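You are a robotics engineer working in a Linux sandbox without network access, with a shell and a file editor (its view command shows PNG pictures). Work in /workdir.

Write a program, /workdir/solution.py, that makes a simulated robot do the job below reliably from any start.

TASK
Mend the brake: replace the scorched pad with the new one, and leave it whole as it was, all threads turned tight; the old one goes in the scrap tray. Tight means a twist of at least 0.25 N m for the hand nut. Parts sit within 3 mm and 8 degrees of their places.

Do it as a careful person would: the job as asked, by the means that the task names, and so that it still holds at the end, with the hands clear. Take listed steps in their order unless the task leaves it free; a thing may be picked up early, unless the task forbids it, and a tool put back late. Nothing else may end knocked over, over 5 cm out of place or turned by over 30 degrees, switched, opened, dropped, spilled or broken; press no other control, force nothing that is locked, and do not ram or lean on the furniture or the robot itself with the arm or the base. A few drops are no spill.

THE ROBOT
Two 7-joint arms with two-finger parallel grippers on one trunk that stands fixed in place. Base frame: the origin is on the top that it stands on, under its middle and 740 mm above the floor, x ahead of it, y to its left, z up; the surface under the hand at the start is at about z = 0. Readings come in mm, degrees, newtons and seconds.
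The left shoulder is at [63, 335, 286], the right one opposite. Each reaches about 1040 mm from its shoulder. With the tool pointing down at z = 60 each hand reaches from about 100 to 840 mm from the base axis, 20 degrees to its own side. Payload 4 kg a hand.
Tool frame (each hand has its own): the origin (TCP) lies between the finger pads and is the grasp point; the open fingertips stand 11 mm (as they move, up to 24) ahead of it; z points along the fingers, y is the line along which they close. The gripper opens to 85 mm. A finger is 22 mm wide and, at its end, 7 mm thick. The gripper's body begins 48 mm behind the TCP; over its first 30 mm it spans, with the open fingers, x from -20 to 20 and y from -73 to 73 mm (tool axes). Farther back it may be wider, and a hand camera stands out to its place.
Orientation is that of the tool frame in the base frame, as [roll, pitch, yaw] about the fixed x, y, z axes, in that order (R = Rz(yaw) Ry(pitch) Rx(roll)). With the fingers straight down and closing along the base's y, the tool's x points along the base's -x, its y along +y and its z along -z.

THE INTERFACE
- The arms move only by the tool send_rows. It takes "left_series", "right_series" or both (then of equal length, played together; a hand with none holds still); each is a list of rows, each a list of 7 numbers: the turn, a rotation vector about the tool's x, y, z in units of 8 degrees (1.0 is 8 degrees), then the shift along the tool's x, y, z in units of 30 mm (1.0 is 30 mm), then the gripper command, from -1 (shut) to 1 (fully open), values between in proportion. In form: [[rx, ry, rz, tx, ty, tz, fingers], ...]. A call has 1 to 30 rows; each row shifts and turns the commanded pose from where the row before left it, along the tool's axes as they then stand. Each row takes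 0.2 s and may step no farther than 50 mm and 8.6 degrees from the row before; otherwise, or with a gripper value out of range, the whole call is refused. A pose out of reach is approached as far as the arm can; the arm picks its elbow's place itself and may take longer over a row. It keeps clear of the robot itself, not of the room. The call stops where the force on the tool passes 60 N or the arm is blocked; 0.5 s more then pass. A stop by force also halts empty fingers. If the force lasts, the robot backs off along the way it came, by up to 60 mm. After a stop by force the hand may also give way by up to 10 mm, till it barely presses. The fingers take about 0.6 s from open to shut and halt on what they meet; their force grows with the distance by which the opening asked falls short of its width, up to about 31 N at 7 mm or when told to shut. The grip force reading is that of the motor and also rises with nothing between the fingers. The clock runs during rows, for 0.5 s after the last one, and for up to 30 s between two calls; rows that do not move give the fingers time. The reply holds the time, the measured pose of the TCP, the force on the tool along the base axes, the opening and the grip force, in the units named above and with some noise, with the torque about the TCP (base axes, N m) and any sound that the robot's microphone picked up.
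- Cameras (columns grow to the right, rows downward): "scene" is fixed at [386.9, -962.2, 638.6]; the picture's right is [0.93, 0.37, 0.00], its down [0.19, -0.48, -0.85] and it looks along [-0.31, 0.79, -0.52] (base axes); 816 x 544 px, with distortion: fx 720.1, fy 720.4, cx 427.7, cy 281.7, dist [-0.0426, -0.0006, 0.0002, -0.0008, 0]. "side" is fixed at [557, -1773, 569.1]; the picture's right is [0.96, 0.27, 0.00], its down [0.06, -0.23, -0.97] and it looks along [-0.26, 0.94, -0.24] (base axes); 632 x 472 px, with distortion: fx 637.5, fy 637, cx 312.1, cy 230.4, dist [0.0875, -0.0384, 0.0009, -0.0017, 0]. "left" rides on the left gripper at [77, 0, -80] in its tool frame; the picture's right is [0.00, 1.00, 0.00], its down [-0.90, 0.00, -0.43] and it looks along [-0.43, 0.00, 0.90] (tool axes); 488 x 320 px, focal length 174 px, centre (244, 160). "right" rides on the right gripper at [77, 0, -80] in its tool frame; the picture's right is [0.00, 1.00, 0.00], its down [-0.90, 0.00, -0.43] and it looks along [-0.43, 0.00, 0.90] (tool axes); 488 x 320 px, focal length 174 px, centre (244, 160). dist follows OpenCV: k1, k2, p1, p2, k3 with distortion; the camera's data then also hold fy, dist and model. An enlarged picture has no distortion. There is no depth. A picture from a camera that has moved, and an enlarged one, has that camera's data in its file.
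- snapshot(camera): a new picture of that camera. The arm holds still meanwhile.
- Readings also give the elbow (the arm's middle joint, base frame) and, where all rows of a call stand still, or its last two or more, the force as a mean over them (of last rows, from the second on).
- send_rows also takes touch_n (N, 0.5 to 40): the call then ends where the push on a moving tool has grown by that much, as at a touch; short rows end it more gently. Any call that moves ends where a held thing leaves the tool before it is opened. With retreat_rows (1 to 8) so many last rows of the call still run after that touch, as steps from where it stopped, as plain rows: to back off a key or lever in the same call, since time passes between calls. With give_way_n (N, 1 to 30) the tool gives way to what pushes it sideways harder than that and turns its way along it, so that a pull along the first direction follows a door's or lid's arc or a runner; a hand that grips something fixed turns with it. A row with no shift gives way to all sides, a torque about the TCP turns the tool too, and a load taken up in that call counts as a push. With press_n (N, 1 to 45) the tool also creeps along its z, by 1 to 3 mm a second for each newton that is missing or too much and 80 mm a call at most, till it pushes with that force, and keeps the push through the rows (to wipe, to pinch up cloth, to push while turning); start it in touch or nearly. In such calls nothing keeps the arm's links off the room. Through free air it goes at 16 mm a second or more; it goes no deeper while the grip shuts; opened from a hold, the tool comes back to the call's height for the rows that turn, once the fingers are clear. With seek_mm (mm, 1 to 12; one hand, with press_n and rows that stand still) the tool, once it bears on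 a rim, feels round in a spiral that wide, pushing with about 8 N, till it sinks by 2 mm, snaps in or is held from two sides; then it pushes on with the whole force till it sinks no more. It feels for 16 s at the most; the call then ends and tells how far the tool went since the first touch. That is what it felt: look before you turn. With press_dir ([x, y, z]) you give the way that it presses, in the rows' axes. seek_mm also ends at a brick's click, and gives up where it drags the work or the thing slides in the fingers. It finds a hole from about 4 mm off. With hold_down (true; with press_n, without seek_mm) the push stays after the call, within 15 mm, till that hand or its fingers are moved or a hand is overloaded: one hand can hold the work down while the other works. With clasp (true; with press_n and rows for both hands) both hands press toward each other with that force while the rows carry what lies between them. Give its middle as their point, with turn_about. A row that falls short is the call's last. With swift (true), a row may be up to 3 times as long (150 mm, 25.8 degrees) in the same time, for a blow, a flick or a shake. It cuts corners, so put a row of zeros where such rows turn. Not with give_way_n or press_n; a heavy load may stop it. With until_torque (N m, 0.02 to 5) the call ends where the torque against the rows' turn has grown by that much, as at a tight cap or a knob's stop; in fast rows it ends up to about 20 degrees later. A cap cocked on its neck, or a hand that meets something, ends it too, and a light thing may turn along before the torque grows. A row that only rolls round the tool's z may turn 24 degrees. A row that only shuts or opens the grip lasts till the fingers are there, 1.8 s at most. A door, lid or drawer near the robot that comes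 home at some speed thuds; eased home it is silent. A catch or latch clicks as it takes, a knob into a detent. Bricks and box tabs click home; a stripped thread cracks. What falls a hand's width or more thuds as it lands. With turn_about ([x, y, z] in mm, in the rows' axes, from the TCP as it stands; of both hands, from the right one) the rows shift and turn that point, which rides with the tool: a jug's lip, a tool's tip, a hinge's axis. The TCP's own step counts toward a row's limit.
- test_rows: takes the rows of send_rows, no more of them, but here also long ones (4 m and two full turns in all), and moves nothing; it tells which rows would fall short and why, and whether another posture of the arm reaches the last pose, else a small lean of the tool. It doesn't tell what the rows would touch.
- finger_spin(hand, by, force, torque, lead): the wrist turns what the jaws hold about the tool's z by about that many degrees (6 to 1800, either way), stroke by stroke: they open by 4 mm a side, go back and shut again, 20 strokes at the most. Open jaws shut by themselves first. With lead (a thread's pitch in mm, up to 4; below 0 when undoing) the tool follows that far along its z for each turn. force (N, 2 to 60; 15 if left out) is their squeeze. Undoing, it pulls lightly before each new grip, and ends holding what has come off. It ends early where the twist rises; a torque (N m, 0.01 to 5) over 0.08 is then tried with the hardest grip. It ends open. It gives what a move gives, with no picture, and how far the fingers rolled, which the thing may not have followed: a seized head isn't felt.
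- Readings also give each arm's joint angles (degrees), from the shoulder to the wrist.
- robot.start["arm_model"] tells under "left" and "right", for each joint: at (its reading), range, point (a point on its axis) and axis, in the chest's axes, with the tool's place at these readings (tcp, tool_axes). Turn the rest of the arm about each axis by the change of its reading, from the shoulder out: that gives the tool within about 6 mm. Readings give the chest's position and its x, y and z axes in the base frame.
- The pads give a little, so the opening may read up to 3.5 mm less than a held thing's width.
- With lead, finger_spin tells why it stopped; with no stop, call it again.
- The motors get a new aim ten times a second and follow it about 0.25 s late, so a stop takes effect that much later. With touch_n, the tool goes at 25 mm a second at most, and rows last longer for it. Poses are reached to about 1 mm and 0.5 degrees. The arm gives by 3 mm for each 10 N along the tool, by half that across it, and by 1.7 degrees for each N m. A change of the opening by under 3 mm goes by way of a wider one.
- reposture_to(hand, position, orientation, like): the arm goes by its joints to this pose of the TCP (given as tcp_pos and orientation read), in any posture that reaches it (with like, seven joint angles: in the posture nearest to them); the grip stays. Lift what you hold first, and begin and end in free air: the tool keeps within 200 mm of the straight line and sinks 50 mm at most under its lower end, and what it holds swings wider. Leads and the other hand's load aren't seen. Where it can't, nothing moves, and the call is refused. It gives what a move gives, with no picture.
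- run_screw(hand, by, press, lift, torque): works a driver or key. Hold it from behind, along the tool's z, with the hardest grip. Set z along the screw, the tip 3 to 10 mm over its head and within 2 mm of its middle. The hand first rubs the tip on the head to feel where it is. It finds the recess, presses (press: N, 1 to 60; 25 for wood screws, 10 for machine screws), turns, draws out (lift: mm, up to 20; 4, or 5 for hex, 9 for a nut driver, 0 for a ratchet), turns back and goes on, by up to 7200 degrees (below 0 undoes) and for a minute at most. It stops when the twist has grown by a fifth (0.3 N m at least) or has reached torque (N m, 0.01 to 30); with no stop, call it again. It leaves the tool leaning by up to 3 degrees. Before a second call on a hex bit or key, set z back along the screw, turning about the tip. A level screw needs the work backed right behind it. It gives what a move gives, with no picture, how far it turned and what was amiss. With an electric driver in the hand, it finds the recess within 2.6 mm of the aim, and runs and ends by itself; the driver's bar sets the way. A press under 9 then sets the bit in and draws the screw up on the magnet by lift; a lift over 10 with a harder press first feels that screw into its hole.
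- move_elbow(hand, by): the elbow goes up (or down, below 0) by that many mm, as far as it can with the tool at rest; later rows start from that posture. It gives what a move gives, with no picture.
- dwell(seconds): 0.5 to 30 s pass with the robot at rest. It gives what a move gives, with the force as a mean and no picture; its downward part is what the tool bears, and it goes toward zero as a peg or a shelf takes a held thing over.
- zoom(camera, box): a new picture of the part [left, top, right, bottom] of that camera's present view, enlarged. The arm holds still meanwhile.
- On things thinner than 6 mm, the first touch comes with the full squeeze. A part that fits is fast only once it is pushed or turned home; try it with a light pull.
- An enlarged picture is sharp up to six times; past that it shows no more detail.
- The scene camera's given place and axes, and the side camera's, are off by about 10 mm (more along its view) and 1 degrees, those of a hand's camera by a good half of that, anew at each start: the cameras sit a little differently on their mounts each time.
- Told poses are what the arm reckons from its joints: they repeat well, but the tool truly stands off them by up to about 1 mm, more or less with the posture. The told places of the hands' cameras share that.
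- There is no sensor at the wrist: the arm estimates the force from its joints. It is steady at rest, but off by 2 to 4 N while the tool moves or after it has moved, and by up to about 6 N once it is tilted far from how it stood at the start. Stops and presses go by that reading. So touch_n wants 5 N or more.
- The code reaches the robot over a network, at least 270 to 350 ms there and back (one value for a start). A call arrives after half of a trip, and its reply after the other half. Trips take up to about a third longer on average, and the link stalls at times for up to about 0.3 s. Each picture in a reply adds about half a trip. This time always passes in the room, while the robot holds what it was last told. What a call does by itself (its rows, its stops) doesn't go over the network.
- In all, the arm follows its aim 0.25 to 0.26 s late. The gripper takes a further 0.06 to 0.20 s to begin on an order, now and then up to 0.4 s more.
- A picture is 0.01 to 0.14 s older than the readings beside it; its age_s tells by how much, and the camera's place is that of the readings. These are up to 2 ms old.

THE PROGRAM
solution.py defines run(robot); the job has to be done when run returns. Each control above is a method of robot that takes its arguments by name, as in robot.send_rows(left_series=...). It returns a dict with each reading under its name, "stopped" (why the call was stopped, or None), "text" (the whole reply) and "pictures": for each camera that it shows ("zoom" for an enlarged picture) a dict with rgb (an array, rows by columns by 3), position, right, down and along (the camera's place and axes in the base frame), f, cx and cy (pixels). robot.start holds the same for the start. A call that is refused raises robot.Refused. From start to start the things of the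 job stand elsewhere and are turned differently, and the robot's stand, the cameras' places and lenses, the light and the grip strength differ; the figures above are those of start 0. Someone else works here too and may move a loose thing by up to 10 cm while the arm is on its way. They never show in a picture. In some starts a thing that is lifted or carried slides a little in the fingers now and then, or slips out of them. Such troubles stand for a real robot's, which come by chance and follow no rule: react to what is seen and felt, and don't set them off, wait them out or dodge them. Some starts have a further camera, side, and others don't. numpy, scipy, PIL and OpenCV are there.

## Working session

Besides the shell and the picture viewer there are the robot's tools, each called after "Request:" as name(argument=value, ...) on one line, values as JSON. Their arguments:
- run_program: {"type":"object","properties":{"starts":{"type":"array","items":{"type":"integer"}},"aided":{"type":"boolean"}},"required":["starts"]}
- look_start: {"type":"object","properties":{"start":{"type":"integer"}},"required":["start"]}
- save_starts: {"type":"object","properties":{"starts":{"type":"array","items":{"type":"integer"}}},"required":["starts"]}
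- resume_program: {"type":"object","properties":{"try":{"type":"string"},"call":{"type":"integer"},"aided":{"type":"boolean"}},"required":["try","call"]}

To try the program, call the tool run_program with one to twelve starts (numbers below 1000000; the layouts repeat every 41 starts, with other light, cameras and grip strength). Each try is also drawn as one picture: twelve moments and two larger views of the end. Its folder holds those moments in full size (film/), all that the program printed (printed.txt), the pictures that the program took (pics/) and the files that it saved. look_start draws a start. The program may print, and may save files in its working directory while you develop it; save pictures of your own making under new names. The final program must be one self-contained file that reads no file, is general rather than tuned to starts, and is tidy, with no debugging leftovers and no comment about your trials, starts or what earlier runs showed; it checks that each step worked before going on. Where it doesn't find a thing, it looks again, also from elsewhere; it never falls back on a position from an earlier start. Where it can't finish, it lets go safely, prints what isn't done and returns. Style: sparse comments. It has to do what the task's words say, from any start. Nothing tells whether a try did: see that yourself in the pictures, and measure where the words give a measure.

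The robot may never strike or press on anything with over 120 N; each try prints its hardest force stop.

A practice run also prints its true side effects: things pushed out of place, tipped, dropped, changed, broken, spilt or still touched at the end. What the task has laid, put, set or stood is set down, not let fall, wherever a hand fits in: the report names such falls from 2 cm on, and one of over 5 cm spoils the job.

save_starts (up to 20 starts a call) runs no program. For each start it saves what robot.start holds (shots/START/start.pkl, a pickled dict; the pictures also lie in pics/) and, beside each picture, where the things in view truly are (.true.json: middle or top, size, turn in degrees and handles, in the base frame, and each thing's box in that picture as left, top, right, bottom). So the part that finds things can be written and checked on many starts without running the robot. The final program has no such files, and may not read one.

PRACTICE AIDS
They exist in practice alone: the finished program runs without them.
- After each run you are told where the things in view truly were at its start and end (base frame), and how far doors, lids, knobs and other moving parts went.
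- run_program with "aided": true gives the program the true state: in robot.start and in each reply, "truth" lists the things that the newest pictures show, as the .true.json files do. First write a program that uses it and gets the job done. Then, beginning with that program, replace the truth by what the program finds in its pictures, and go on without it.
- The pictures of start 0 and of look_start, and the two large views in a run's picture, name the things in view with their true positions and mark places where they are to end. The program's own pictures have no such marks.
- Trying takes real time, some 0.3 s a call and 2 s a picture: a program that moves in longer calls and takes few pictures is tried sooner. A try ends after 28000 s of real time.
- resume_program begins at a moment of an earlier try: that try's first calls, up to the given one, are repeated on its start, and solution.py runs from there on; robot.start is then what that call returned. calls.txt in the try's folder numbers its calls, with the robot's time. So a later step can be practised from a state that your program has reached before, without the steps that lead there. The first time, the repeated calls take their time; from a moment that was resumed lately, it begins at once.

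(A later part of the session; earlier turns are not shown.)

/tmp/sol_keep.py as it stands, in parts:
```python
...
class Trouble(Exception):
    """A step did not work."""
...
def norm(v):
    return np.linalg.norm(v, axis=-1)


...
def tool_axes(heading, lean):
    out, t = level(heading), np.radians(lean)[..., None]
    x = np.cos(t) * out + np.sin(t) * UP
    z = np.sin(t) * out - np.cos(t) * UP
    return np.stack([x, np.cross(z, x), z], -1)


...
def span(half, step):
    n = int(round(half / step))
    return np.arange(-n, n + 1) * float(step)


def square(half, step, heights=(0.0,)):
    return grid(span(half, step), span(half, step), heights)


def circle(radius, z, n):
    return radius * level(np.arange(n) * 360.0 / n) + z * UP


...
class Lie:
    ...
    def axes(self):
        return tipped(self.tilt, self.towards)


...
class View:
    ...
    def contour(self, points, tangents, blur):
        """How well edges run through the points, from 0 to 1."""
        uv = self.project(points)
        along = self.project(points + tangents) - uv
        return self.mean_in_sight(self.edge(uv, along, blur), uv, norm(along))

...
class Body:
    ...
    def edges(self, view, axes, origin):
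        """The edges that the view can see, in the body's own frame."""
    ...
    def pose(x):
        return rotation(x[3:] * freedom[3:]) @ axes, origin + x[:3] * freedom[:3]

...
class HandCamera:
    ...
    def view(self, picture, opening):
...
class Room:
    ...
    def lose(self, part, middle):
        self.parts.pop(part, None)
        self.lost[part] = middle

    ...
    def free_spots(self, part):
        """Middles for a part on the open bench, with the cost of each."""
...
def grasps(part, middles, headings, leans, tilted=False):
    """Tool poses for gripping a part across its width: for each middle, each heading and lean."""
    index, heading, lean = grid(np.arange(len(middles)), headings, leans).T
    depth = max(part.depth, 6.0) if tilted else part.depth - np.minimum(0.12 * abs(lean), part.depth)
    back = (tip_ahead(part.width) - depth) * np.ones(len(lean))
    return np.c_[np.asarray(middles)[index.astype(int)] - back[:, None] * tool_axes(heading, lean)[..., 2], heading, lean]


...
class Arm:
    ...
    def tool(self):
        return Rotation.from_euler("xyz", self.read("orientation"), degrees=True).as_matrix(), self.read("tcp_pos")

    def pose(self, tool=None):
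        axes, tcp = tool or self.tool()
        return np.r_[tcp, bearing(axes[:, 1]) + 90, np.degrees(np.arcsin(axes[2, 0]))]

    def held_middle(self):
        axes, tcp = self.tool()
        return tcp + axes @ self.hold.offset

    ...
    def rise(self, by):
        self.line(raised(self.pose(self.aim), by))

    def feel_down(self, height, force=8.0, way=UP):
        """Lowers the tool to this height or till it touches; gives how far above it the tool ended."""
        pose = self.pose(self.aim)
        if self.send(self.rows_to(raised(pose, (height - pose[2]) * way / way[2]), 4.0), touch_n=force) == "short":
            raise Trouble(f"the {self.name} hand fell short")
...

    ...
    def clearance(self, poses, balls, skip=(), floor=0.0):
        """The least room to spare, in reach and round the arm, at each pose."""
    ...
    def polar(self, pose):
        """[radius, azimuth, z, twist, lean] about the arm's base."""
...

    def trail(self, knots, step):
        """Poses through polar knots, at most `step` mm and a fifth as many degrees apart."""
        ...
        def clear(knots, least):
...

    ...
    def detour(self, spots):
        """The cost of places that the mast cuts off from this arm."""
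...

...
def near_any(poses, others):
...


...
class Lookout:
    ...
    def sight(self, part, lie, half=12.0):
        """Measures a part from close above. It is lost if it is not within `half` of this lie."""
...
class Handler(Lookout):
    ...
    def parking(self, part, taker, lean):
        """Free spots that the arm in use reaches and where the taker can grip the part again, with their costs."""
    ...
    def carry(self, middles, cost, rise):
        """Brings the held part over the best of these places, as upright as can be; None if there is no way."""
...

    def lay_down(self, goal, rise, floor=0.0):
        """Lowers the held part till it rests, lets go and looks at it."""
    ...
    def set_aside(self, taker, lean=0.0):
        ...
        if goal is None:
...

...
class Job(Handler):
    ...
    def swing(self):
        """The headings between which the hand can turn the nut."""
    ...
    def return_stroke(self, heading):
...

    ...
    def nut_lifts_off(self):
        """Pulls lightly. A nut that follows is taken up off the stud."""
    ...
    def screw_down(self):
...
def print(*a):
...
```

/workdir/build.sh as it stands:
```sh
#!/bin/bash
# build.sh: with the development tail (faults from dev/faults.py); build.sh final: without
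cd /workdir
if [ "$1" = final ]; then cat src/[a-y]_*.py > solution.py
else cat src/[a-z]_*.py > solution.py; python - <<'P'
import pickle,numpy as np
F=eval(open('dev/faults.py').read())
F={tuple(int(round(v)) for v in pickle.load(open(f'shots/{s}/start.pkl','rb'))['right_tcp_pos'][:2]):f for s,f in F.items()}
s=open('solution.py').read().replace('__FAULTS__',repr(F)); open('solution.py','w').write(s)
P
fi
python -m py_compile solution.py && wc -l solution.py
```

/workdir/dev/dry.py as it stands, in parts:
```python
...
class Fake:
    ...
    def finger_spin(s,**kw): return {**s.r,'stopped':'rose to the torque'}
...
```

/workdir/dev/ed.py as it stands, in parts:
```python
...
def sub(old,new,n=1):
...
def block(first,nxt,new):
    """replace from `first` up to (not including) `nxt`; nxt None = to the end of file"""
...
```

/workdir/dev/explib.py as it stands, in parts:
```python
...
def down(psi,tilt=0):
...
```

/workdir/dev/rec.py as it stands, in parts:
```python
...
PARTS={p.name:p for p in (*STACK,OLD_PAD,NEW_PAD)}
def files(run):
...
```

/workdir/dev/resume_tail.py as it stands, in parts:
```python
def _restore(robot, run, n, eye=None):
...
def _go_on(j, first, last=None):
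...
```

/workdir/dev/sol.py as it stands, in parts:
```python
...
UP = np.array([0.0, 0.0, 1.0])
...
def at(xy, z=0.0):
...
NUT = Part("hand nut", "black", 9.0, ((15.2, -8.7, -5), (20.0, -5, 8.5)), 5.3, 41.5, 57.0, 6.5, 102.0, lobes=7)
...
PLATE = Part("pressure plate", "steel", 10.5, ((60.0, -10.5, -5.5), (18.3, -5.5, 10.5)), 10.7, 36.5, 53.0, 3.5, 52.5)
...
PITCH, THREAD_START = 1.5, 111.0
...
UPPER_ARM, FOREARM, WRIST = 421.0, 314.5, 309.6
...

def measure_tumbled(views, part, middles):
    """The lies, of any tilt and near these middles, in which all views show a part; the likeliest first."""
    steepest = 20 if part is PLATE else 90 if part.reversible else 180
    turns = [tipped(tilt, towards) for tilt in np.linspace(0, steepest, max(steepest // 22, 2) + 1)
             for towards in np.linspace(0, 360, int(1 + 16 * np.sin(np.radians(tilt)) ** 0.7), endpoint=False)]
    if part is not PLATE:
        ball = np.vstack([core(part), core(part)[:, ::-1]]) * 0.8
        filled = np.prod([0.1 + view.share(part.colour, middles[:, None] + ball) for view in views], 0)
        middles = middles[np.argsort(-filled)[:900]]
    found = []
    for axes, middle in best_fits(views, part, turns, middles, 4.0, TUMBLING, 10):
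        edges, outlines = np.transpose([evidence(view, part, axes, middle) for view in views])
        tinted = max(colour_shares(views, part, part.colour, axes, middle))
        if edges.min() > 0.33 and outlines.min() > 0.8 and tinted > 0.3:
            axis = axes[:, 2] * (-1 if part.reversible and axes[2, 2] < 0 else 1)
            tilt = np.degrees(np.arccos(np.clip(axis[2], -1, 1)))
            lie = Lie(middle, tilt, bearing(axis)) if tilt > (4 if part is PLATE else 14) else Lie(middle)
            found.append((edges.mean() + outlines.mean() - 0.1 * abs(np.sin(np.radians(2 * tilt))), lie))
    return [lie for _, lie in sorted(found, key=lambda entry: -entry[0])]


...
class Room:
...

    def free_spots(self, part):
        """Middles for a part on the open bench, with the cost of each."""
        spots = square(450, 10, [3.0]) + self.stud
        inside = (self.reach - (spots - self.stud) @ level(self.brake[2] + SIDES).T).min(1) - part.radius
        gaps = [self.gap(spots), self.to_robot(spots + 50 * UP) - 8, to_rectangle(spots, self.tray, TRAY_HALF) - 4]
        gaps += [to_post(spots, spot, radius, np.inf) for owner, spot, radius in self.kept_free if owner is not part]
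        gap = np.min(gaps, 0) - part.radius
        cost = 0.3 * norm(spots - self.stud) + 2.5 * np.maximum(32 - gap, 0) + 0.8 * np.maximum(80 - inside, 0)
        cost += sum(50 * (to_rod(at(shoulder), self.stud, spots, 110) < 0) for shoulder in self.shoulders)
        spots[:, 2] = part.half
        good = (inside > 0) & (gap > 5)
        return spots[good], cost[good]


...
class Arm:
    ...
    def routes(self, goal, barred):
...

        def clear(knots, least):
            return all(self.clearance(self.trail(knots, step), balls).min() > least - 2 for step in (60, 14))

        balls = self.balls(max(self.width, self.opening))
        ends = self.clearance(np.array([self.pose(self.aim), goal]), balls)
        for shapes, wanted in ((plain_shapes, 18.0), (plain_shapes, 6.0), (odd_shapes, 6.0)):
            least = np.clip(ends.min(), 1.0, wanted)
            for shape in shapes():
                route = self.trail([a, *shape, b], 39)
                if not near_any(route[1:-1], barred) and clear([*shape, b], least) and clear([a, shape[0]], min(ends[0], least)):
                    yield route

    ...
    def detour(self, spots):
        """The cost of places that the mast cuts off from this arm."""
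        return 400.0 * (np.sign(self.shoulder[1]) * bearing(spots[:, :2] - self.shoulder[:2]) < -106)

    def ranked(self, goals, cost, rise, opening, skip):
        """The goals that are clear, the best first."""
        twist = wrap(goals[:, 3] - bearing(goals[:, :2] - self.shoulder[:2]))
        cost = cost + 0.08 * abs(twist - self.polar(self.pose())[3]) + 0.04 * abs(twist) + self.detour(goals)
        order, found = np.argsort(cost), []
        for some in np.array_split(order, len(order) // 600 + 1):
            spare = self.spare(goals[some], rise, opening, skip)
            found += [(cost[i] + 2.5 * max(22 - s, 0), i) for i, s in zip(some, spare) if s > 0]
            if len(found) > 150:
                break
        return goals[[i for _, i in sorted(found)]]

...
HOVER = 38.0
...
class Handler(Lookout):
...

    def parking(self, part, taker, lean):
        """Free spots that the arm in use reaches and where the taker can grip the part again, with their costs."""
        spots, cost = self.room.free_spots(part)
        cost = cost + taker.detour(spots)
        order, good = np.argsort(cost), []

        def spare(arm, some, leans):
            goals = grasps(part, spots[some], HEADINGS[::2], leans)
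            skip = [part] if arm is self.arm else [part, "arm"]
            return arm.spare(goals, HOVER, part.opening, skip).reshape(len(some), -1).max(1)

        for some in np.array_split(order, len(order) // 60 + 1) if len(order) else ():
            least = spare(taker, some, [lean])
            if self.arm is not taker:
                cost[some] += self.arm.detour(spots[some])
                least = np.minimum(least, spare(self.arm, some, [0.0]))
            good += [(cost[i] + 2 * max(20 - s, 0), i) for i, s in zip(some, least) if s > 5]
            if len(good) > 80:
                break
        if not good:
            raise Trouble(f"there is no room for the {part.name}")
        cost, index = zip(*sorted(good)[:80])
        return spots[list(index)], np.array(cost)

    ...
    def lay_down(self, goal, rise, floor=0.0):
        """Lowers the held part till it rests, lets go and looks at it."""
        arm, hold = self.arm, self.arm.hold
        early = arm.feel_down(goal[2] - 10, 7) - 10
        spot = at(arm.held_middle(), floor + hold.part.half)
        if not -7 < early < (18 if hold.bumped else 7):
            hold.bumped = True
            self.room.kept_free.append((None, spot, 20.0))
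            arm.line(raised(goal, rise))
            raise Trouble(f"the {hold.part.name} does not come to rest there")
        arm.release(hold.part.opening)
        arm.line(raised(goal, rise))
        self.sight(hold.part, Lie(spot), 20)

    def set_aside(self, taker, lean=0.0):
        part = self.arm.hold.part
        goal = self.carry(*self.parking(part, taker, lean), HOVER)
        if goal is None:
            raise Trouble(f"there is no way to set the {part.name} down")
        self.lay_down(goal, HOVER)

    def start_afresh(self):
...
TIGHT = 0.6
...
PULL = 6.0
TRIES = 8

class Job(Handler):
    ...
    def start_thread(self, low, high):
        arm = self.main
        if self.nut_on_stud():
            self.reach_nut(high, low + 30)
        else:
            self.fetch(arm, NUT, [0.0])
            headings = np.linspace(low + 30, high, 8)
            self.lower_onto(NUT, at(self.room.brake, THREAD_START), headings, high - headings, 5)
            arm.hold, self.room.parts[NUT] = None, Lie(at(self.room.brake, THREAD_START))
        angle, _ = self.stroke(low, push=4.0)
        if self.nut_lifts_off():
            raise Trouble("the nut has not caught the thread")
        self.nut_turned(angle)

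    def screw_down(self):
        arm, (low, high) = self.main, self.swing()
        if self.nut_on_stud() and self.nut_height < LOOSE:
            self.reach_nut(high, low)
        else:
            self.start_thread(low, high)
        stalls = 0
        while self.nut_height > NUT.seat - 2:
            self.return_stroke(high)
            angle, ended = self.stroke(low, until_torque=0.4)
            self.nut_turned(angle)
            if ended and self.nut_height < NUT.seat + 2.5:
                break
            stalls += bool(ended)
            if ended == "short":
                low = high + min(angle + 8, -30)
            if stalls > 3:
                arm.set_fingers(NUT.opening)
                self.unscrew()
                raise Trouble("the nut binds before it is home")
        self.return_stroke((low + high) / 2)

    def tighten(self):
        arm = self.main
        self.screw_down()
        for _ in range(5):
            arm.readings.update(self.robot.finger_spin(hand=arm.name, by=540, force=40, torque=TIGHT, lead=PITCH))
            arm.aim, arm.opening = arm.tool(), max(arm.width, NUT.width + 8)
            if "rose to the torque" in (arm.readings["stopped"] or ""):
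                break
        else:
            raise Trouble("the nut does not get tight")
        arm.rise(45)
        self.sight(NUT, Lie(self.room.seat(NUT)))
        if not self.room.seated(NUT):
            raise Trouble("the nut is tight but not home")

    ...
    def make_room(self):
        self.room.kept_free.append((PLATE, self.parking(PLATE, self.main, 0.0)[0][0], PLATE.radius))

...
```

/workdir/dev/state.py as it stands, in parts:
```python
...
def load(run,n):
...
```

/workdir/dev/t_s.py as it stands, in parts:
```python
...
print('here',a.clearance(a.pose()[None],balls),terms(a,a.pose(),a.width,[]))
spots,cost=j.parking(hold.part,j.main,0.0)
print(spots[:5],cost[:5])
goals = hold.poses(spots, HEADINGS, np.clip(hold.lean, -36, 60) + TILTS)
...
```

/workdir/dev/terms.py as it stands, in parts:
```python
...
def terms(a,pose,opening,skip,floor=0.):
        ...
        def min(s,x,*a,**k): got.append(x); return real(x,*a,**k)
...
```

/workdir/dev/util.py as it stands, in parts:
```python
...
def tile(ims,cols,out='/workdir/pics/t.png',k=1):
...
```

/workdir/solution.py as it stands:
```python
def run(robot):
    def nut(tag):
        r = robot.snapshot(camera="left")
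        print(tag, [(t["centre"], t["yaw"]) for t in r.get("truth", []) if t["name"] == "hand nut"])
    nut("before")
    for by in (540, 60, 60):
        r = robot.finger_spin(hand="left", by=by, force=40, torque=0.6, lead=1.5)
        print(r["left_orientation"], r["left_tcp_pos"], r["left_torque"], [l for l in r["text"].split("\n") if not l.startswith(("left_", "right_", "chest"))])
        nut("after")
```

```bash
cd /workdir/dev && python - <<'E'
from ed import *
# nut's upper face
sub('''def measure_tumbled(views, part, middles):''','''def boss_on_top(views, middle):
    """Whether a nut that lies flat shows the ring of its boss, as it does when upside down."""
    ring = circle(NUT.barrels[0][0], NUT.half, 40)
    points = (middle + square(1.5, 0.5, span(4, 1)))[:, None] + ring
    return np.mean([view.contour(points, np.cross(UP, ring) / 15, 0.8).max() for view in views]) > 0.39


def measure_tumbled(views, part, middles):''')
sub('''        if edges.min() > 0.33 and outlines.min() > 0.8 and tinted > 0.3:
''','''        wrong_side_up = part is NUT and abs(axes[2, 2]) > 0.8 and boss_on_top(views, middle) != (axes[2, 2] < 0)
        if edges.min() > 0.33 and outlines.min() > 0.8 and tinted > 0.3 and not wrong_side_up:
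''')
# routes
sub('''        def clear(knots, least):
            return all(self.clearance(self.trail(knots, step), balls).min() > least - 2 for step in (60, 14))
''','''        def clear(knots, least, gain):
            """A hand that begins with too little room has to gain this much of it with each mm."""
            for step in (60, 14):
                spare = self.clearance(self.trail(knots, step), balls)
                if (spare + 2 < np.minimum(ends[0] + gain * step * np.arange(len(spare)), least)).any():
                    return False
            return True
''')
sub('''                if not near_any(route[1:-1], barred) and clear([*shape, b], least) and clear([a, shape[0]], min(ends[0], least)):
                    yield route''','''                if near_any(route[1:-1], barred):
                    continue
                if clear([*shape, b], least, 0.2) and clear([a, shape[0]], least, 0.0):
                    yield route''')
sub('''        cost = cost + 0.08 * abs(twist - self.polar(self.pose())[3]) + 0.04 * abs(twist) + self.detour(goals)
''','''        cost = cost + 0.08 * abs(twist - self.polar(self.pose())[3]) + 0.04 * abs(twist)
        cost += self.detour(goals[:, :3] - WRIST * tool_axes(goals[:, 3], goals[:, 4])[..., 2])
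''')
sub('''        """The cost of places that the mast cuts off from this arm."""''','''        """The cost of places for the wrist that the mast cuts off from this arm."""''')
# parking near the hand as a second choice
sub('''    def free_spots(self, part):''','''    def free_spots(self, part, near):''')
sub('''        cost = 0.3 * norm(spots - self.stud) + 2.5''','''        cost = 0.3 * norm(spots - near) + 2.5''')
sub('''    def parking(self, part, taker, lean):''','''    def parking(self, part, near, taker, lean):''')
sub('''self.room.free_spots(part)''','''self.room.free_spots(part, near)''')
sub('''        goal = self.carry(*self.parking(part, taker, lean), HOVER)
        if goal is None:
            raise Trouble(f"there is no way to set the {part.name} down")
        self.lay_down(goal, HOVER)
''','''        for near in (self.room.stud, at(self.arm.held_middle())):
            goal = self.carry(*self.parking(part, near, taker, lean), HOVER)
            if goal is not None:
                self.lay_down(goal, HOVER)
                return
        raise Trouble(f"there is no way to set the {part.name} down")
''')
sub('''        self.room.kept_free.append((PLATE, self.parking(PLATE, self.main, 0.0)[0][0], PLATE.radius))''',
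'''        spots, _ = self.parking(PLATE, self.room.stud, self.main, 0.0)
        self.room.kept_free.append((PLATE, spots[0], PLATE.radius))''')
sub('''        early = arm.feel_down(goal[2] - 10, 7) - 10''','''        early = arm.feel_down(goal[2] - 14, 7) - 14''')
sub('''        if not -7 < early <''','''        if not -11 < early <''')
sub('''        if self.nut_lifts_off():
            raise Trouble("the nut has not caught the thread")''','''        if self.nut_lifts_off():
            self.set_aside(arm)
            self.room.lose(NUT, self.room.parts[NUT].middle)
            raise Trouble("the nut has not caught the thread")''')
sub('''    def screw_down(self):
        arm, (low, high) = self.main, self.swing()
''','''    def screw_down(self, low, high):
        arm = self.main
''')
block('''        self.return_stroke((low + high) / 2)

    def tighten(self):''','''        arm.rise(45)
        self.sight(NUT''','''
    def tighten(self):
        arm, (low, high) = self.main, self.swing()
        self.screw_down(low, high)
        for _ in range(16):
            self.return_stroke((low + high) / 2)
            arm.readings.update(self.robot.finger_spin(hand=arm.name, by=60, force=40, torque=TIGHT, lead=PITCH))
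            arm.aim, arm.opening = arm.tool(), max(arm.width, NUT.width + 8)
            if "rose to the torque" in (arm.readings["stopped"] or ""):
                break
        else:
            raise Trouble("the nut does not get tight")
''')
sub("TRIES = 8","TRIES = 10")
E
sed -i 's/j.parking(hold.part,j.main,0.0)/j.parking(hold.part,j.room.stud,j.main,0.0)/' t_s.py; python t_s.py 026_start40 434 | tail -8; python t_s.py 026_start39 188 | tail -8; python t_nut3.py | cut -c1-50 | tail -22
```

```text
[ -37.2 -204.5   28.8 -150.    60. ] [ 543.3 -100.3   28.8  -49.7   60. ] 1 [21.5] flip 21 |  0.2125389575958252
[ -37.2 -194.5   28.8 -150.    60. ] [ 533.4 -100.5   28.8  -49.5   60. ] 1 [19.4] flip 19 |  0.21147942543029785
[ -35.8 -167.8   28.8 -165.    60. ] [ 506.9 -100.9   28.8  -64.1   60. ] 1 [37.4]  |  0.2116999626159668
[ -37.2 -214.5   28.8 -150.    60. ] [ 553.1 -100.1   28.8  -49.9   60. ] 1 [23.6] flip 24 |  0.20740413665771484
[ -27.2 -204.5   28.8 -150.    60. ] [541.6 -99.3  28.8 -50.7  60. ] 1 [24.7] flip 25 |  0.20247316360473633
[ -27.2 -194.5   28.8 -150.    60. ] [531.7 -99.4  28.8 -50.6  60. ] 1 [22.7] flip 23 |  0.20540690422058105
[ -35.8 -157.8   28.8 -165.    60. ] [ 497.1 -101.1   28.8  -63.9   60. ] 1 [30.3]  |  0.2133955955505371
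[ -25.8 -167.8   28.8 -165.    60. ] [505.1 -99.8  28.8 -65.2  60. ] 1 [31.5]  |  0.2070302963256836
[ -78.1 -322.8   31.9 -105.    18. ] [ 667.4 -102.    31.9   -3.    18. ] 1 [23.8] around 24 base1 27 base2 25 | mast 25#36 base 24#16 0.12163019180297852
[ -78.1 -332.8   31.9 -105.    18. ] [ 677.2 -101.8   31.9   -3.2   18. ] 1 [19.7] around 23 base1 24 base2 20 | mast 27#36 base 23#16 0.12291336059570312
[ -78.1 -312.8   31.9 -105.    18. ] [ 657.6 -102.1   31.9   -2.9   18. ] 1 [21.1] around 22 base1 30 | things 26#25 mast 22#36 base 26#16 0.1199944019317627
[ -88.1 -322.8   31.9 -105.    18. ] [ 669.5 -102.8   31.9   -2.2   18. ] 1 [18.7] around 19 | mast 19#36 0.1199493408203125
[ -68.1 -312.8   31.9 -105.    18. ] [ 655.6 -101.3   31.9   -3.7   18. ] 1 [16.3] around 16 base1 21 base2 22 | mast 29#36 base 16#16 0.11681723594665527
[ -80.  -322.6   31.9  -90.    18. ] [ 667.5 -102.1   31.9   12.1   18. ] 1 [8.2] around 8 | mast 8#36 0.1268446445465088
[ -80.  -332.6   31.9  -90.    18. ] [ 677.3 -101.9   31.9   11.9   18. ] 1 [11.2] around 11 | mast 11#36 base 29#16 0.12851381301879883
[ -76.4 -313.5   31.9 -120.    18. ] [ 657.9 -102.    31.9  -18.    18. ] 1 [10.6] around 22 base1 19 base2 11 | things 24#25 base 22#16 0.1049342155456543
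     [243.03 -88.51  10.38] 0 [0.48 0.89 0.45 0.86
019_start21 287 [71.0, -141.0, 110.0] 0
     [  70.76 -141.6   111.82] 0 [0.77 1.   0.59 0
019_start21 434 [71.0, -141.0, 110.0] 0
     [  70.56 -142.08  112.08] 0 [0.81 1.   0.57 0
     [  70.5  -141.43  115.17] 40 [0.36 0.99 0.39 
026_start12 255 [301.0, 224.0, 9.0] 180
     [298.97 224.55   9.92] 175 [0.5  0.97 0.52 0.
026_start35 238 [204.0, 136.0, 9.0] 0
     [203.06 136.14  11.81] 0 [0.51 0.9  0.51 0.95
026_start37 91 [197.0, -155.0, 11.0] 10
     [ 197.6  -155.42   12.73] 0 [0.55 0.94 0.48 0
026_start37 274 [185.0, -146.0, 9.0] 0
     [ 185.14 -147.21   10.11] 0 [0.48 0.88 0.47 0
026_start4 93 [356.0, -323.0, 21.0] 90
     [ 356.01 -322.82   21.08] 90 [0.51 0.96 0.44 
026_start40 96 [191.0, -196.0, 56.0] 180
     [ 191.43 -194.4    56.51] 174 [0.42 0.77 0.46
026_start40 370 [230.0, -315.0, 9.0] 180
     [ 226.26 -314.98    9.94] 173 [0.47 0.9  0.42
026_start40 427 [292.0, -263.0, 9.0] 180
     [ 290.37 -262.21    9.8 ] 177 [0.54 1.   0.64
```

```bash
cd /workdir && cat > res.sh <<'E'
#!/bin/bash
# res.sh run call first [last]
cd /workdir; cp dev/faults.py /tmp/faults_keep.py; echo "{}" > dev/faults.py; ./build.sh; cp /tmp/faults_keep.py dev/faults.py
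cat dev/resume_tail.py >> solution.py
cat >> solution.py <<F


def run(robot):
    _go_on(_restore(robot, "$1", $2), "$3", ${4:-None})
F
E
chmod +x res.sh; ./res.sh 026_start12 246 "screw the hand nut tight"
```

```text
2094 solution.py
```

Request:
resume_program(try="026_start12", call=246, aided=true)

```text
start 12: the program ran to its end; ended at 688 s after 84 calls; force stops 0; side effects: none; picture: runs/028_start12/film.png
truly, at the start (base frame, mm): new pad middle [227.0, 22.0, 10.0], turned -146.0 degrees; pad middle [150.0, 106.0, 32.0], turned -90.0 degrees; pad middle [188.0, 128.0, 32.0], turned -90.0 degrees; pad middle [150.0, 194.0, 32.0], turned -90.0 degrees; pad middle [112.0, 172.0, 32.0], turned -90.0 degrees; pressure plate middle [150.0, 150.0, 52.0], turned -90.0 degrees; brake spring middle [150.0, 150.0, 73.0], turned -90.0 degrees; thrust collar middle [150.0, 150.0, 88.0], turned -90.0 degrees; hand nut middle [150.0, 150.0, 102.0], turned -90.0 degrees; scorched pad middle [112.0, 128.0, 32.0], turned -90.0 degrees; scrap tray top [210.0, -150.0, 4.0], turned -90.0 degrees; leaflet middle [476.0, 195.0, 133.0], turned -77.0 degrees; scrap tray middle [210.0, -150.0, 15.0], turned -90.0 degrees
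truly, at the end (base frame, mm): new pad middle [112.0, 128.0, 32.0], turned -126.0 degrees; pad middle [150.0, 106.0, 32.0], turned -90.0 degrees; pad middle [188.0, 128.0, 32.0], turned -90.0 degrees; pad middle [150.0, 194.0, 32.0], turned -90.0 degrees; pad middle [112.0, 172.0, 32.0], turned -90.0 degrees; pressure plate middle [150.0, 150.0, 52.0], turned -3.0 degrees; brake spring middle [149.0, 150.0, 73.0], turned -95.0 degrees; thrust collar middle [150.0, 150.0, 88.0], turned -88.0 degrees; hand nut middle [150.0, 150.0, 102.0], turned 20.0 degrees; scorched pad middle [210.0, -148.0, 14.0], turned -125.0 degrees; scrap tray top [210.0, -150.0, 4.0], turned -90.0 degrees; scrap tray middle [210.0, -150.0, 15.0], turned -90.0 degrees; leaflet middle [476.0, 195.0, 133.0], turned -77.0 degrees
[268] Setback: the hand nut is not where it should be.
```

```bash
cd /workdir && dev/L 028_start12 246 300 190; ./res.sh 026_start40 87 "take off the hand nut"
```

```text
[246 0] STEP tighten
[248 474] send r 6 [249.9, 147.5, 300.4] [179.7 0.3 149.9] F [-3.4, -2.1, 0.6] w 57.60 
[249 474] vote 1 [array([294., 222.]), array([ 222., -162.])]
[251 477] send r 5 [293.9, 142.1, 190.0] [179.8 -0.2 150. ] F [-1.6, -1.0, 0.1] w 57.60 
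[254 481] send r 8 [373.4, 182.5, 189.9] [-179.8 -0.1 90.2] F [-2.9, -1.4, 0.0] w 57.60 
[255 481] tumbled hand nut 5503 -> 2 [299.5 224.7 10.2] tilt 174/43 [299.4 224.1 10. ] tilt 175/-40 met 0.64 1.00 0.69 1.00 0.50 0.87 0.49 0.77 true ([301.0, 224.0, 9.0], 180, -8.0)
[257 487] send r 9 [296.2, 230.3, 63.8] [-180. 24. 118.7] F [-2.0, -1.0, -1.1] w 57.60 
[258 487] shifted hand nut [299.5 224.7 11. ] 12.00 -> [300.4 225.3 11. ] tilt 174/43 met 0.57 0.97 true ([301.0, 224.0, 9.0], 180, -8.0)
[259 489] send r 1 [296.6, 231.4, 64.6] [179.9 23.8 118.7] F [-1.6, -2.0, 1.3] w 57.60 
[260 492] send r 10 {'touch_n': 8.0} [297.5, 231.1, 26.0] [-180. 23.9 118.7] F [-3.4, -1.1, 0.2] w 57.60 
[260 492] felt 25.79 0.21 None None
[261 494] send r 1 [297.5, 231.0, 25.9] [179.9 23.9 118.7] F [-2.8, -0.3, 1.6] w 41.10 
[261 494] HOLD right hand nut [ 0.1 -0. 16.2] 154.46 41.10
[262 496] send r 8 {'touch_n': 22} [297.5, 231.2, 64.2] [179.9 23.9 118.7] F [-1.7, -1.2, 0.1] w 41.10 
[264 501] send r 12 [296.4, 117.3, 66.9] [179.1 -60.4 121. ] F [-0.3, -0.3, -0.9] w 41.10 
[265 504] send r 14 {'touch_n': 7} [296.2, 118.6, 31.2] [179.4 -60.5 120.9] F [-1.1, 0.2, -0.1] w 41.10 ["stopped in row 12 (right hand): touch
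[265 504] felt 14.61 16.59 hand nut [289.1 130.9 23.3]
[266 506] MOVED hand nut [289.0, 132.0, 22.0] [302.0, 107.0, 9.0] last seen 265
[266 506] send r 1 [296.2, 118.6, 31.3] [-179.8 -60.3 120.1] F [-0.7, 0.4, -1.0] w 57.20 
[267 507] send r 3 [295.7, 117.4, 66.5] [-179.7 -60.2 120.1] F [-0.7, -0.6, 0.3] w 57.20 
[268 507] shifted hand nut [289.1 130.9 9. ] 20 -> None met 0.20 0.27 true ([302.0, 107.0, 9.0], 0, 61.0)
[268 507] PRINT Setback: the hand nut is not where it should be.
[269 512] move r 0 {'by': 300} [296.2, 117.4, 65.8] [179.9 -60.2 120.3] F [-1.3, 0.6, -1.0] w 57.20 ['right hand out of reach, approached as far as the arm can: row 1']
[271 516] send r 14 [289.8, 170.8, 300.7] [179.9 0. 119.8] F [-2.6, 0.0, -0.5] w 57.20 
[272 516] vote 1 [array([312., 102.]), array([ 210., -168.])]
[274 521] send r 15 [312.2, 21.9, 189.2] [-179.9 0.1 30. ] F [-2.5, -0.9, -0.3] w 57.20 
[277 527] send r 17 [272.2, -17.6, 189.6] [-180. -0.1 150.1] F [-2.1, -1.1, 0.3] w 57.20 
[278 527] tumbled hand nut 5011 -> 8 [299.8 107.1 10.1] tilt 0/0 [299.7 107. 10.4] tilt 0/0 met 0.68 1.00 0.62 1.00 0.68 1.00 0.61 1.00 true ([302.0, 107.0, 9.0], 0, 61.0)
[280 532] send r 8 [300.0, 107.5, 63.2] [-179.9 -0.1 150.1] F [-2.1, -0.6, -0.7] w 57.20 
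[281 532] shifted hand nut [299.8 107.1 9. ] 12.00 -> [301.9 106.6 9. ] tilt 0/0 met 0.64 0.99 true ([302.0, 107.0, 9.0], 0, 61.0)
[282 534] send r 1 [301.8, 107.3, 63.3] [-180. -0.1 150.1] F [-2.2, -1.3, 0.0] w 57.20 
[283 537] send r 10 {'touch_n': 8.0} [301.4, 107.3, 25.1] [-180. -0.1 150.1] F [-2.4, -1.8, 0.9] w 57.20 
[283 537] felt 25.17 -0.07 None None
[284 539] send r 1 [301.5, 107.3, 25.3] [-180. -0.1 150.1] F [-2.2, -2.1, 1.1] w 42.00 
[284 539] HOLD right hand nut [-0.8 -0. 16.3] -0.00 42.00
[285 541] send r 8 {'touch_n': 22} [301.4, 107.5, 62.8] [-180. -0.1 150.1] F [-2.3, -1.4, -0.8] w 42.00 
[287 544] send r 8 [148.4, 149.4, 144.7] [179.9 -0.1 154.4] F [-1.3, 0.4, -1.4] w 42.00 
[288 546] send r 6 {'touch_n': 9} [149.4, 149.1, 126.6] [-180. -0.1 154.4] F [0.1, -2.4, 1.0] w 42.00 ["stopped in row 6 (right hand): touch
[288 546] felt 121.30 5.30 hand nut [150.1 148.8 110.3]
[289 550] send r 10 [148.6, 149.7, 125.8] [-180. 0.1 4.8] F [-1.5, -3.4, 9.0] w 42.00 EL 356 612 29 
[290 552] send r 4 [148.5, 149.7, 125.9] [-180. 0. 4.8] F [0.3, 0.9, -10.0] w 42.00 EL 357 612 29 
[291 555] send r 10 [148.2, 149.4, 126.2] [179.8 0. 154.7] F [-1.7, -1.7, 0.4] w 56.80 
[292 559] send r 9 {'until_torque': 0.4} [149.3, 149.7, 125.6] [-179.8 0. 4.4] F [0.7, 0.0, -0.7] w 41.60 EL 356 612 29 
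[293 563] send r 10 [148.4, 149.3, 125.6] [179.8 0.1 154.5] F [-1.3, -0.5, -0.3] w 57.60 
[294 566] send r 9 {'until_torque': 0.4} [149.9, 149.7, 125.2] [-179.9 -0.2 4.6] F [1.5, 2.7, 1.0] w 41.10 EL 357 611 30 
[295 571] send r 10 [148.2, 149.0, 125.2] [179.7 -0.1 154.6] F [-1.8, -0.4, 0.1] w 57.20 
[296 574] send r 9 {'until_torque': 0.4} [149.4, 149.5, 124.3] [-179.9 -0.1 4.1] F [1.4, 0.3, 0.2] w 41.10 EL 356 612 29 
[297 577] send r 10 [149.2, 149.6, 124.4] [179.6 -0.1 154.7] F [-1.9, -1.8, 0.9] w 57.20 
[298 581] send r 9 {'until_torque': 0.4} [149.4, 149.7, 123.4] [-179.8 0.2 4.3] F [1.4, -2.5, 0.4] w 41.60 EL 354 611 29 
[299 584] send r 10 [148.9, 150.1, 123.7] [179.8 0. 154.7] F [-3.0, -1.1, -1.6] w 57.60 
[300 587] send r 9 {'until_torque': 0.4} [149.4, 149.8, 122.6] [-179.8 0.1 4.5] F [0.8, -2.7, 0.0] w 41.60 EL 354 612 28 
2094 solution.py
```

Request:
resume_program(try="026_start40", call=87, aided=true)

```text
start 40: the program ran to its end; ended at 577 s after 207 calls; force stops 0; side effects: none; picture: runs/029_start40/film.png
truly, at the start (base frame, mm): new pad middle [339.0, -259.0, 10.0], turned 133.0 degrees; pad middle [172.0, -243.0, 32.0], turned -45.0 degrees; pad middle [184.0, -201.0, 32.0], turned -45.0 degrees; pad middle [110.0, -181.0, 32.0], turned -45.0 degrees; pad middle [99.0, -224.0, 32.0], turned -45.0 degrees; pressure plate middle [141.0, -212.0, 52.0], turned -45.0 degrees; brake spring middle [141.0, -212.0, 73.0], turned -45.0 degrees; thrust collar middle [141.0, -212.0, 88.0], turned -45.0 degrees; hand nut middle [141.0, -212.0, 102.0], turned -45.0 degrees; scorched pad middle [130.0, -255.0, 32.0], turned -45.0 degrees; scrap tray top [264.0, -490.0, 4.0], turned 47.0 degrees; scrap tray middle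 [264.0, -490.0, 15.0], turned 47.0 degrees; leaflet middle [240.0, 41.0, 133.0], turned -45.0 degrees
truly, at the end (base frame, mm): new pad middle [130.0, -255.0, 32.0], turned -170.0 degrees; pad middle [172.0, -243.0, 32.0], turned -45.0 degrees; pad middle [184.0, -201.0, 32.0], turned -45.0 degrees; pad middle [153.0, -170.0, 32.0], turned -45.0 degrees; pad middle [110.0, -181.0, 32.0], turned -45.0 degrees; pad middle [99.0, -223.0, 32.0], turned -45.0 degrees; pressure plate middle [141.0, -212.0, 53.0], turned -56.0 degrees; brake spring middle [142.0, -212.0, 73.0], turned -9.0 degrees; thrust collar middle [95.0, -9.0, 5.0], turned 104.0 degrees; hand nut middle [235.0, -319.0, 9.0], turned -141.0 degrees; scorched pad middle [274.0, -499.0, 14.0], turned -29.0 degrees; scrap tray top [264.0, -490.0, 4.0], turned 47.0 degrees; leaflet middle [240.0, 41.0, 133.0], turned -45.0 degrees; scrap tray middle [264.0, -490.0, 15.0], turned 47.0 degrees
[213] Setback: the fingers did not get hold of the thrust collar.
[222] Setback: the thrust collar is out of reach.
[231] Setback: the thrust collar is out of reach.
[240] Setback: the thrust collar is out of reach.
[249] Setback: the thrust collar is out of reach.
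[258] Setback: the thrust collar is out of reach.
[267] Setback: the thrust collar is out of reach.
[276] Setback: the thrust collar is out of reach.
[285] Setback: the thrust collar is out of reach.
[294] Setback: the thrust collar is out of reach.
[294] Not done put in the thrust collar
```

```bash
cd /workdir && grep -E "MOVED|PRINT|STEP|tumbled" runs/029_start40/log.txt | cut -c1-200 | head -22; dev/L 029_start40 205 232 190
```

```text
[87 0] STEP take_off hand nut
[96 208] tumbled hand nut 8236 -> 3 [ 191.7 -194.7   55.3] tilt 175/-77 [ 191.  -195.5   57.1] tilt 179/-123 met 0.65 0.98 0.63 1.00 0.64 0.99 0.59 1.00 true ([191.0, -196.0, 56.0], 180, -180.0)
[108 238] MOVED hand nut [211.0, -341.0, 22.0] [235.0, -319.0, 9.0] last seen 107
[110 239] STEP take_off thrust collar
[122 269] STEP take_off brake spring
[134 292] STEP take_off pressure plate
[145 316] STEP find_scorched_pad
[148 321] STEP scrap
[162 352] STEP put_in new pad
[177 380] STEP put_in pressure plate
[192 414] STEP put_in brake spring
[205 435] STEP put_in thrust collar
[210 443] MOVED thrust collar [60.0, -102.0, 5.0] [95.0, -9.0, 5.0] last seen 209
[213 448] PRINT Setback: the fingers did not get hold of the thrust collar.
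[222 459] tumbled thrust collar 5981 -> 10 [96.  -9.3  5. ] tilt 0/0 [96.  -9.3  5. ] tilt 0/0 met 0.71 1.00 0.80 1.00 0.71 1.00 0.80 1.00 true ([95.0, -9.0, 5.0], 0, 104.0)
[222 459] PRINT Setback: the thrust collar is out of reach.
[231 475] tumbled thrust collar 6261 -> 10 [96.4 -8.8  5.9] tilt 0/0 [96.6 -8.9  5.9] tilt 0/0 met 0.69 1.00 0.80 1.00 0.69 1.00 0.81 1.00 true ([95.0, -9.0, 5.0], 0, 104.0)
[231 475] PRINT Setback: the thrust collar is out of reach.
[240 492] tumbled thrust collar 6261 -> 10 [95.5 -8.9  6.5] tilt 0/0 [95.5 -8.9  6.4] tilt 0/0 met 0.67 1.00 0.73 1.00 0.68 1.00 0.73 1.00 true ([95.0, -9.0, 5.0], 0, 104.0)
[240 492] PRINT Setback: the thrust collar is out of reach.
[249 507] tumbled thrust collar 6261 -> 10 [96.3 -8.8  6. ] tilt 0/0 [96.3 -8.8  6. ] tilt 0/0 met 0.80 1.00 0.68 1.00 0.57 1.00 0.61 1.00 true ([95.0, -9.0, 5.0], 0, 104.0)
[249 507] PRINT Setback: the thrust collar is out of reach.
[205 435] shifted brake spring [ 141.1 -211.3 73. ] 12.00 -> [ 141.6 -211.8 73. ] tilt 0/0 met 0.56 0.89 true ([142.0, -212.0, 73.0], 0, -9.0)
[205 435] STEP put_in thrust collar
[207 439] send l 7 [59.2, -100.0, 62.8] [-179.9 0.1 -45.1] F [-0.8, 0.0, 0.5] w 54.40 
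[208 439] shifted thrust collar [ 59.7 -100.4 5. ] 12.00 -> [ 59.5 -100.5 5. ] tilt 0/0 met 0.66 1.00 true ([60.0, -102.0, 5.0], 0, 99.0)
[209 440] send l 1 [59.2, -100.1, 62.9] [180. 0. -45.1] F [-0.3, -0.6, 0.9] w 54.40 
[210 443] MOVED thrust collar [60.0, -102.0, 5.0] [95.0, -9.0, 5.0] last seen 209
[210 443] send l 10 {'touch_n': 8.0} [59.3, -100.3, 24.2] [180. 0.1 -45.1] F [0.9, -0.1, 0.4] w 54.40 
[210 443] felt 24.57 -0.37 None None
[211 445] send l 1 [59.4, -100.5, 24.7] [180. 0. -45.1] F [0.9, 0.1, 0.7] w 0.00 
[212 446] send l 1 [59.4, -100.4, 24.6] [180. 0. -45.1] F [0.9, -0.2, 0.4] w 54.00 
[213 448] send l 3 [59.5, -100.5, 62.7] [179.9 0. -45.1] F [-0.9, 1.5, -0.8] w 54.00 
[213 448] PRINT Setback: the fingers did not get hold of the thrust collar.
[215 451] send l 9 [60.3, -141.1, 300.4] [-179.9 0.1 -60.2] F [-1.0, 0.7, 0.6] w 54.00 
[216 451] vote 1 [array([ 96., -12.]), array([-258., -186.])]
[218 454] send l 7 [96.1, -11.2, 189.3] [-179.9 0.2 -60.2] F [0.4, 0.4, 0.9] w 54.00 
[221 459] send l 13 [55.5, 68.4, 190.2] [-179.8 0. 30.1] F [-0.1, -0.1, 0.6] w 54.00 EL 149 39 101 
[222 459] tumbled thrust collar 5981 -> 10 [96. -9.3 5. ] tilt 0/0 [96. -9.3 5. ] tilt 0/0 met 0.71 1.00 0.80 1.00 0.71 1.00 0.80 1.00 true ([95.0, -9.0, 5.0], 0, 104.0)
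[222 459] PRINT Setback: the thrust collar is out of reach.
[224 465] send l 13 [136.2, -9.8, 300.8] [-179.9 -0.1 30.1] F [-0.7, -0.6, 0.7] w 54.00 EL 145 51 187 
[225 465] vote 1 [array([96., -6.]), array([-288., -156.])]
[227 469] send l 11 [16.2, -86.5, 190.7] [-179.8 0.5 -30.1] F [0.8, 0.7, -0.2] w 54.00 
[230 475] send l 19 [15.3, 73.8, 190.2] [180. 0. 30.] F [0.3, -0.5, 0.2] w 54.00 EL 150 42 69 
[231 475] tumbled thrust collar 6261 -> 10 [96.4 -8.8 5.9] tilt 0/0 [96.6 -8.9 5.9] tilt 0/0 met 0.69 1.00 0.80 1.00 0.69 1.00 0.81 1.00 true ([95.0, -9.0, 5.0], 0, 104.0)
[231 475] PRINT Setback: the thrust collar is out of reach.
```

View /workdir/runs/029_start40/film.png

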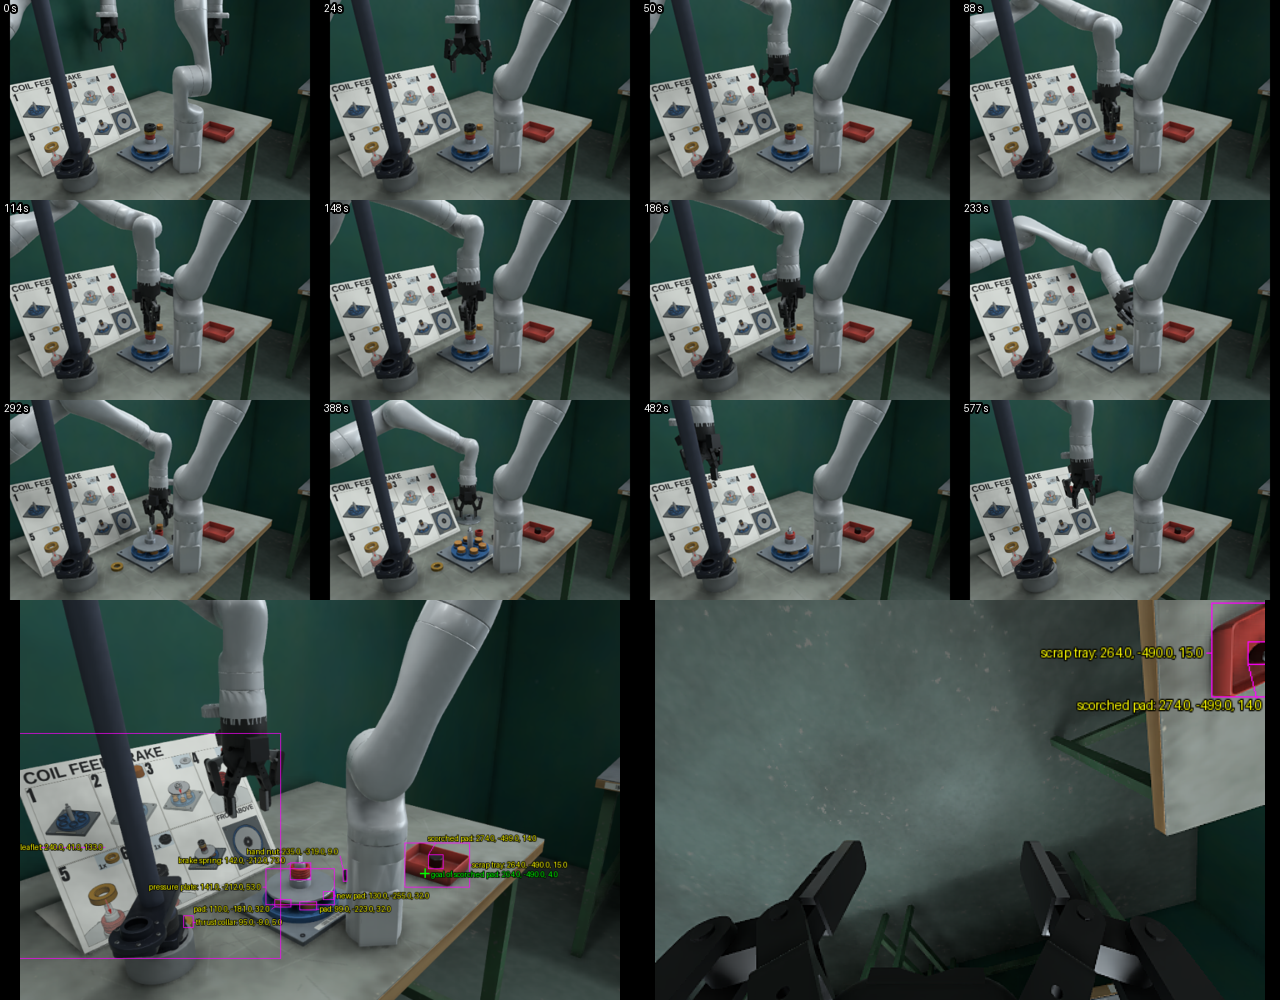

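```bash
cd /workdir/dev && cat > t_r.py <<'E'
from terms import *
import sys
j=load(sys.argv[1],int(sys.argv[2])); part=PARTS[sys.argv[3]]
m=j.room.lost[part]; print(m, j.room.leaflet, j.room.brake, j.room.shoulders)
for a in j.arms:
    g=grasps(part,[m],np.arange(-180,180,5.),np.arange(-60,61,6.))
    for name,rise in (('up',HOVER),('none',0)):
        s=a.spare(g,rise,part.opening,[part,'arm'])
        for i in np.argsort(-s)[:4]: print(a.name,name,g[i],s[i].round(1),terms(a,g[i],part.opening,[part,'arm']))
E
python t_r.py 029_start40 222 "thrust collar"; ls ../runs/029_start40/pics | tail -30 | head -5; cat > t_p.py <<'E'
from rec import *
import sys
F=files(sys.argv[1]); tile([ (255*(cv2.imread(F[int(n)]+'.png')/255)**.6).astype(np.uint8) for n in sys.argv[2:]],3)
E
grep -E "zoom|snap" ../runs/029_start40/calls.txt | awk '$1>212 && $1<232 {printf "%s ",$1}'
```

```text
[96.  -9.3  5. ] [241.6  41.8 -45. ] [ 141.1 -211.3  -45.5] [array([ 59.9, 330. , 285.9]), array([  59.9, -330. ,  285.9])]
left up [ 100.1   -7.8   25.6 -160.    12. ] -0.4 around -0 | things 3#11 mast -0#8
left up [ 100.3   -8.2   25.6 -165.    12. ] -0.4 around -0 | things 2#29 mast -0#8
left up [ 100.3   -8.5   25.6 -170.    12. ] -0.4 around -0 | things 0#29 mast -0#8
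left up [ 100.4   -8.9   25.6 -175.    12. ] -1.2 around -1 | things -1#29 mast -0#8
left none [ 100.1   -7.8   25.6 -160.    12. ] -0.4 around -0 | things 3#11 mast -0#8
left none [ 100.3   -8.2   25.6 -165.    12. ] -0.4 around -0 | things 2#29 mast -0#8
left none [ 100.3   -8.5   25.6 -170.    12. ] -0.4 around -0 | things 0#29 mast -0#8
left none [ 100.4   -8.9   25.6 -175.    12. ] -1.2 around -1 | things -1#29 mast -0#8
right up [ 100.1   -7.8   25.6 -160.    12. ] -0.4 around -0 | things 3#11 mast -0#8
right up [ 100.3   -8.2   25.6 -165.    12. ] -0.4 around -0 | things 2#29 mast -0#8
right up [ 100.3   -8.5   25.6 -170.    12. ] -0.4 around -0 | things 0#29 mast -0#8
right up [ 100.4   -8.9   25.6 -175.    12. ] -1.2 around -1 | things -1#29 mast -0#8
right none [ 100.1   -7.8   25.6 -160.    12. ] -0.4 around -0 | things 3#11 mast -0#8
right none [ 100.3   -8.5   25.6 -170.    12. ] -0.4 around -0 | things 0#29 mast -0#8
right none [ 100.3   -8.2   25.6 -165.    12. ] -0.4 around -0 | things 2#29 mast -0#8
right none [ 100.4   -8.9   25.6 -175.    12. ] -1.2 around -1 | things -1#29 mast -0#8
296_left.json
296_left.png
299_zoom.json
299_zoom.png
302_zoom.json
216 219 222 225 228 231 
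```

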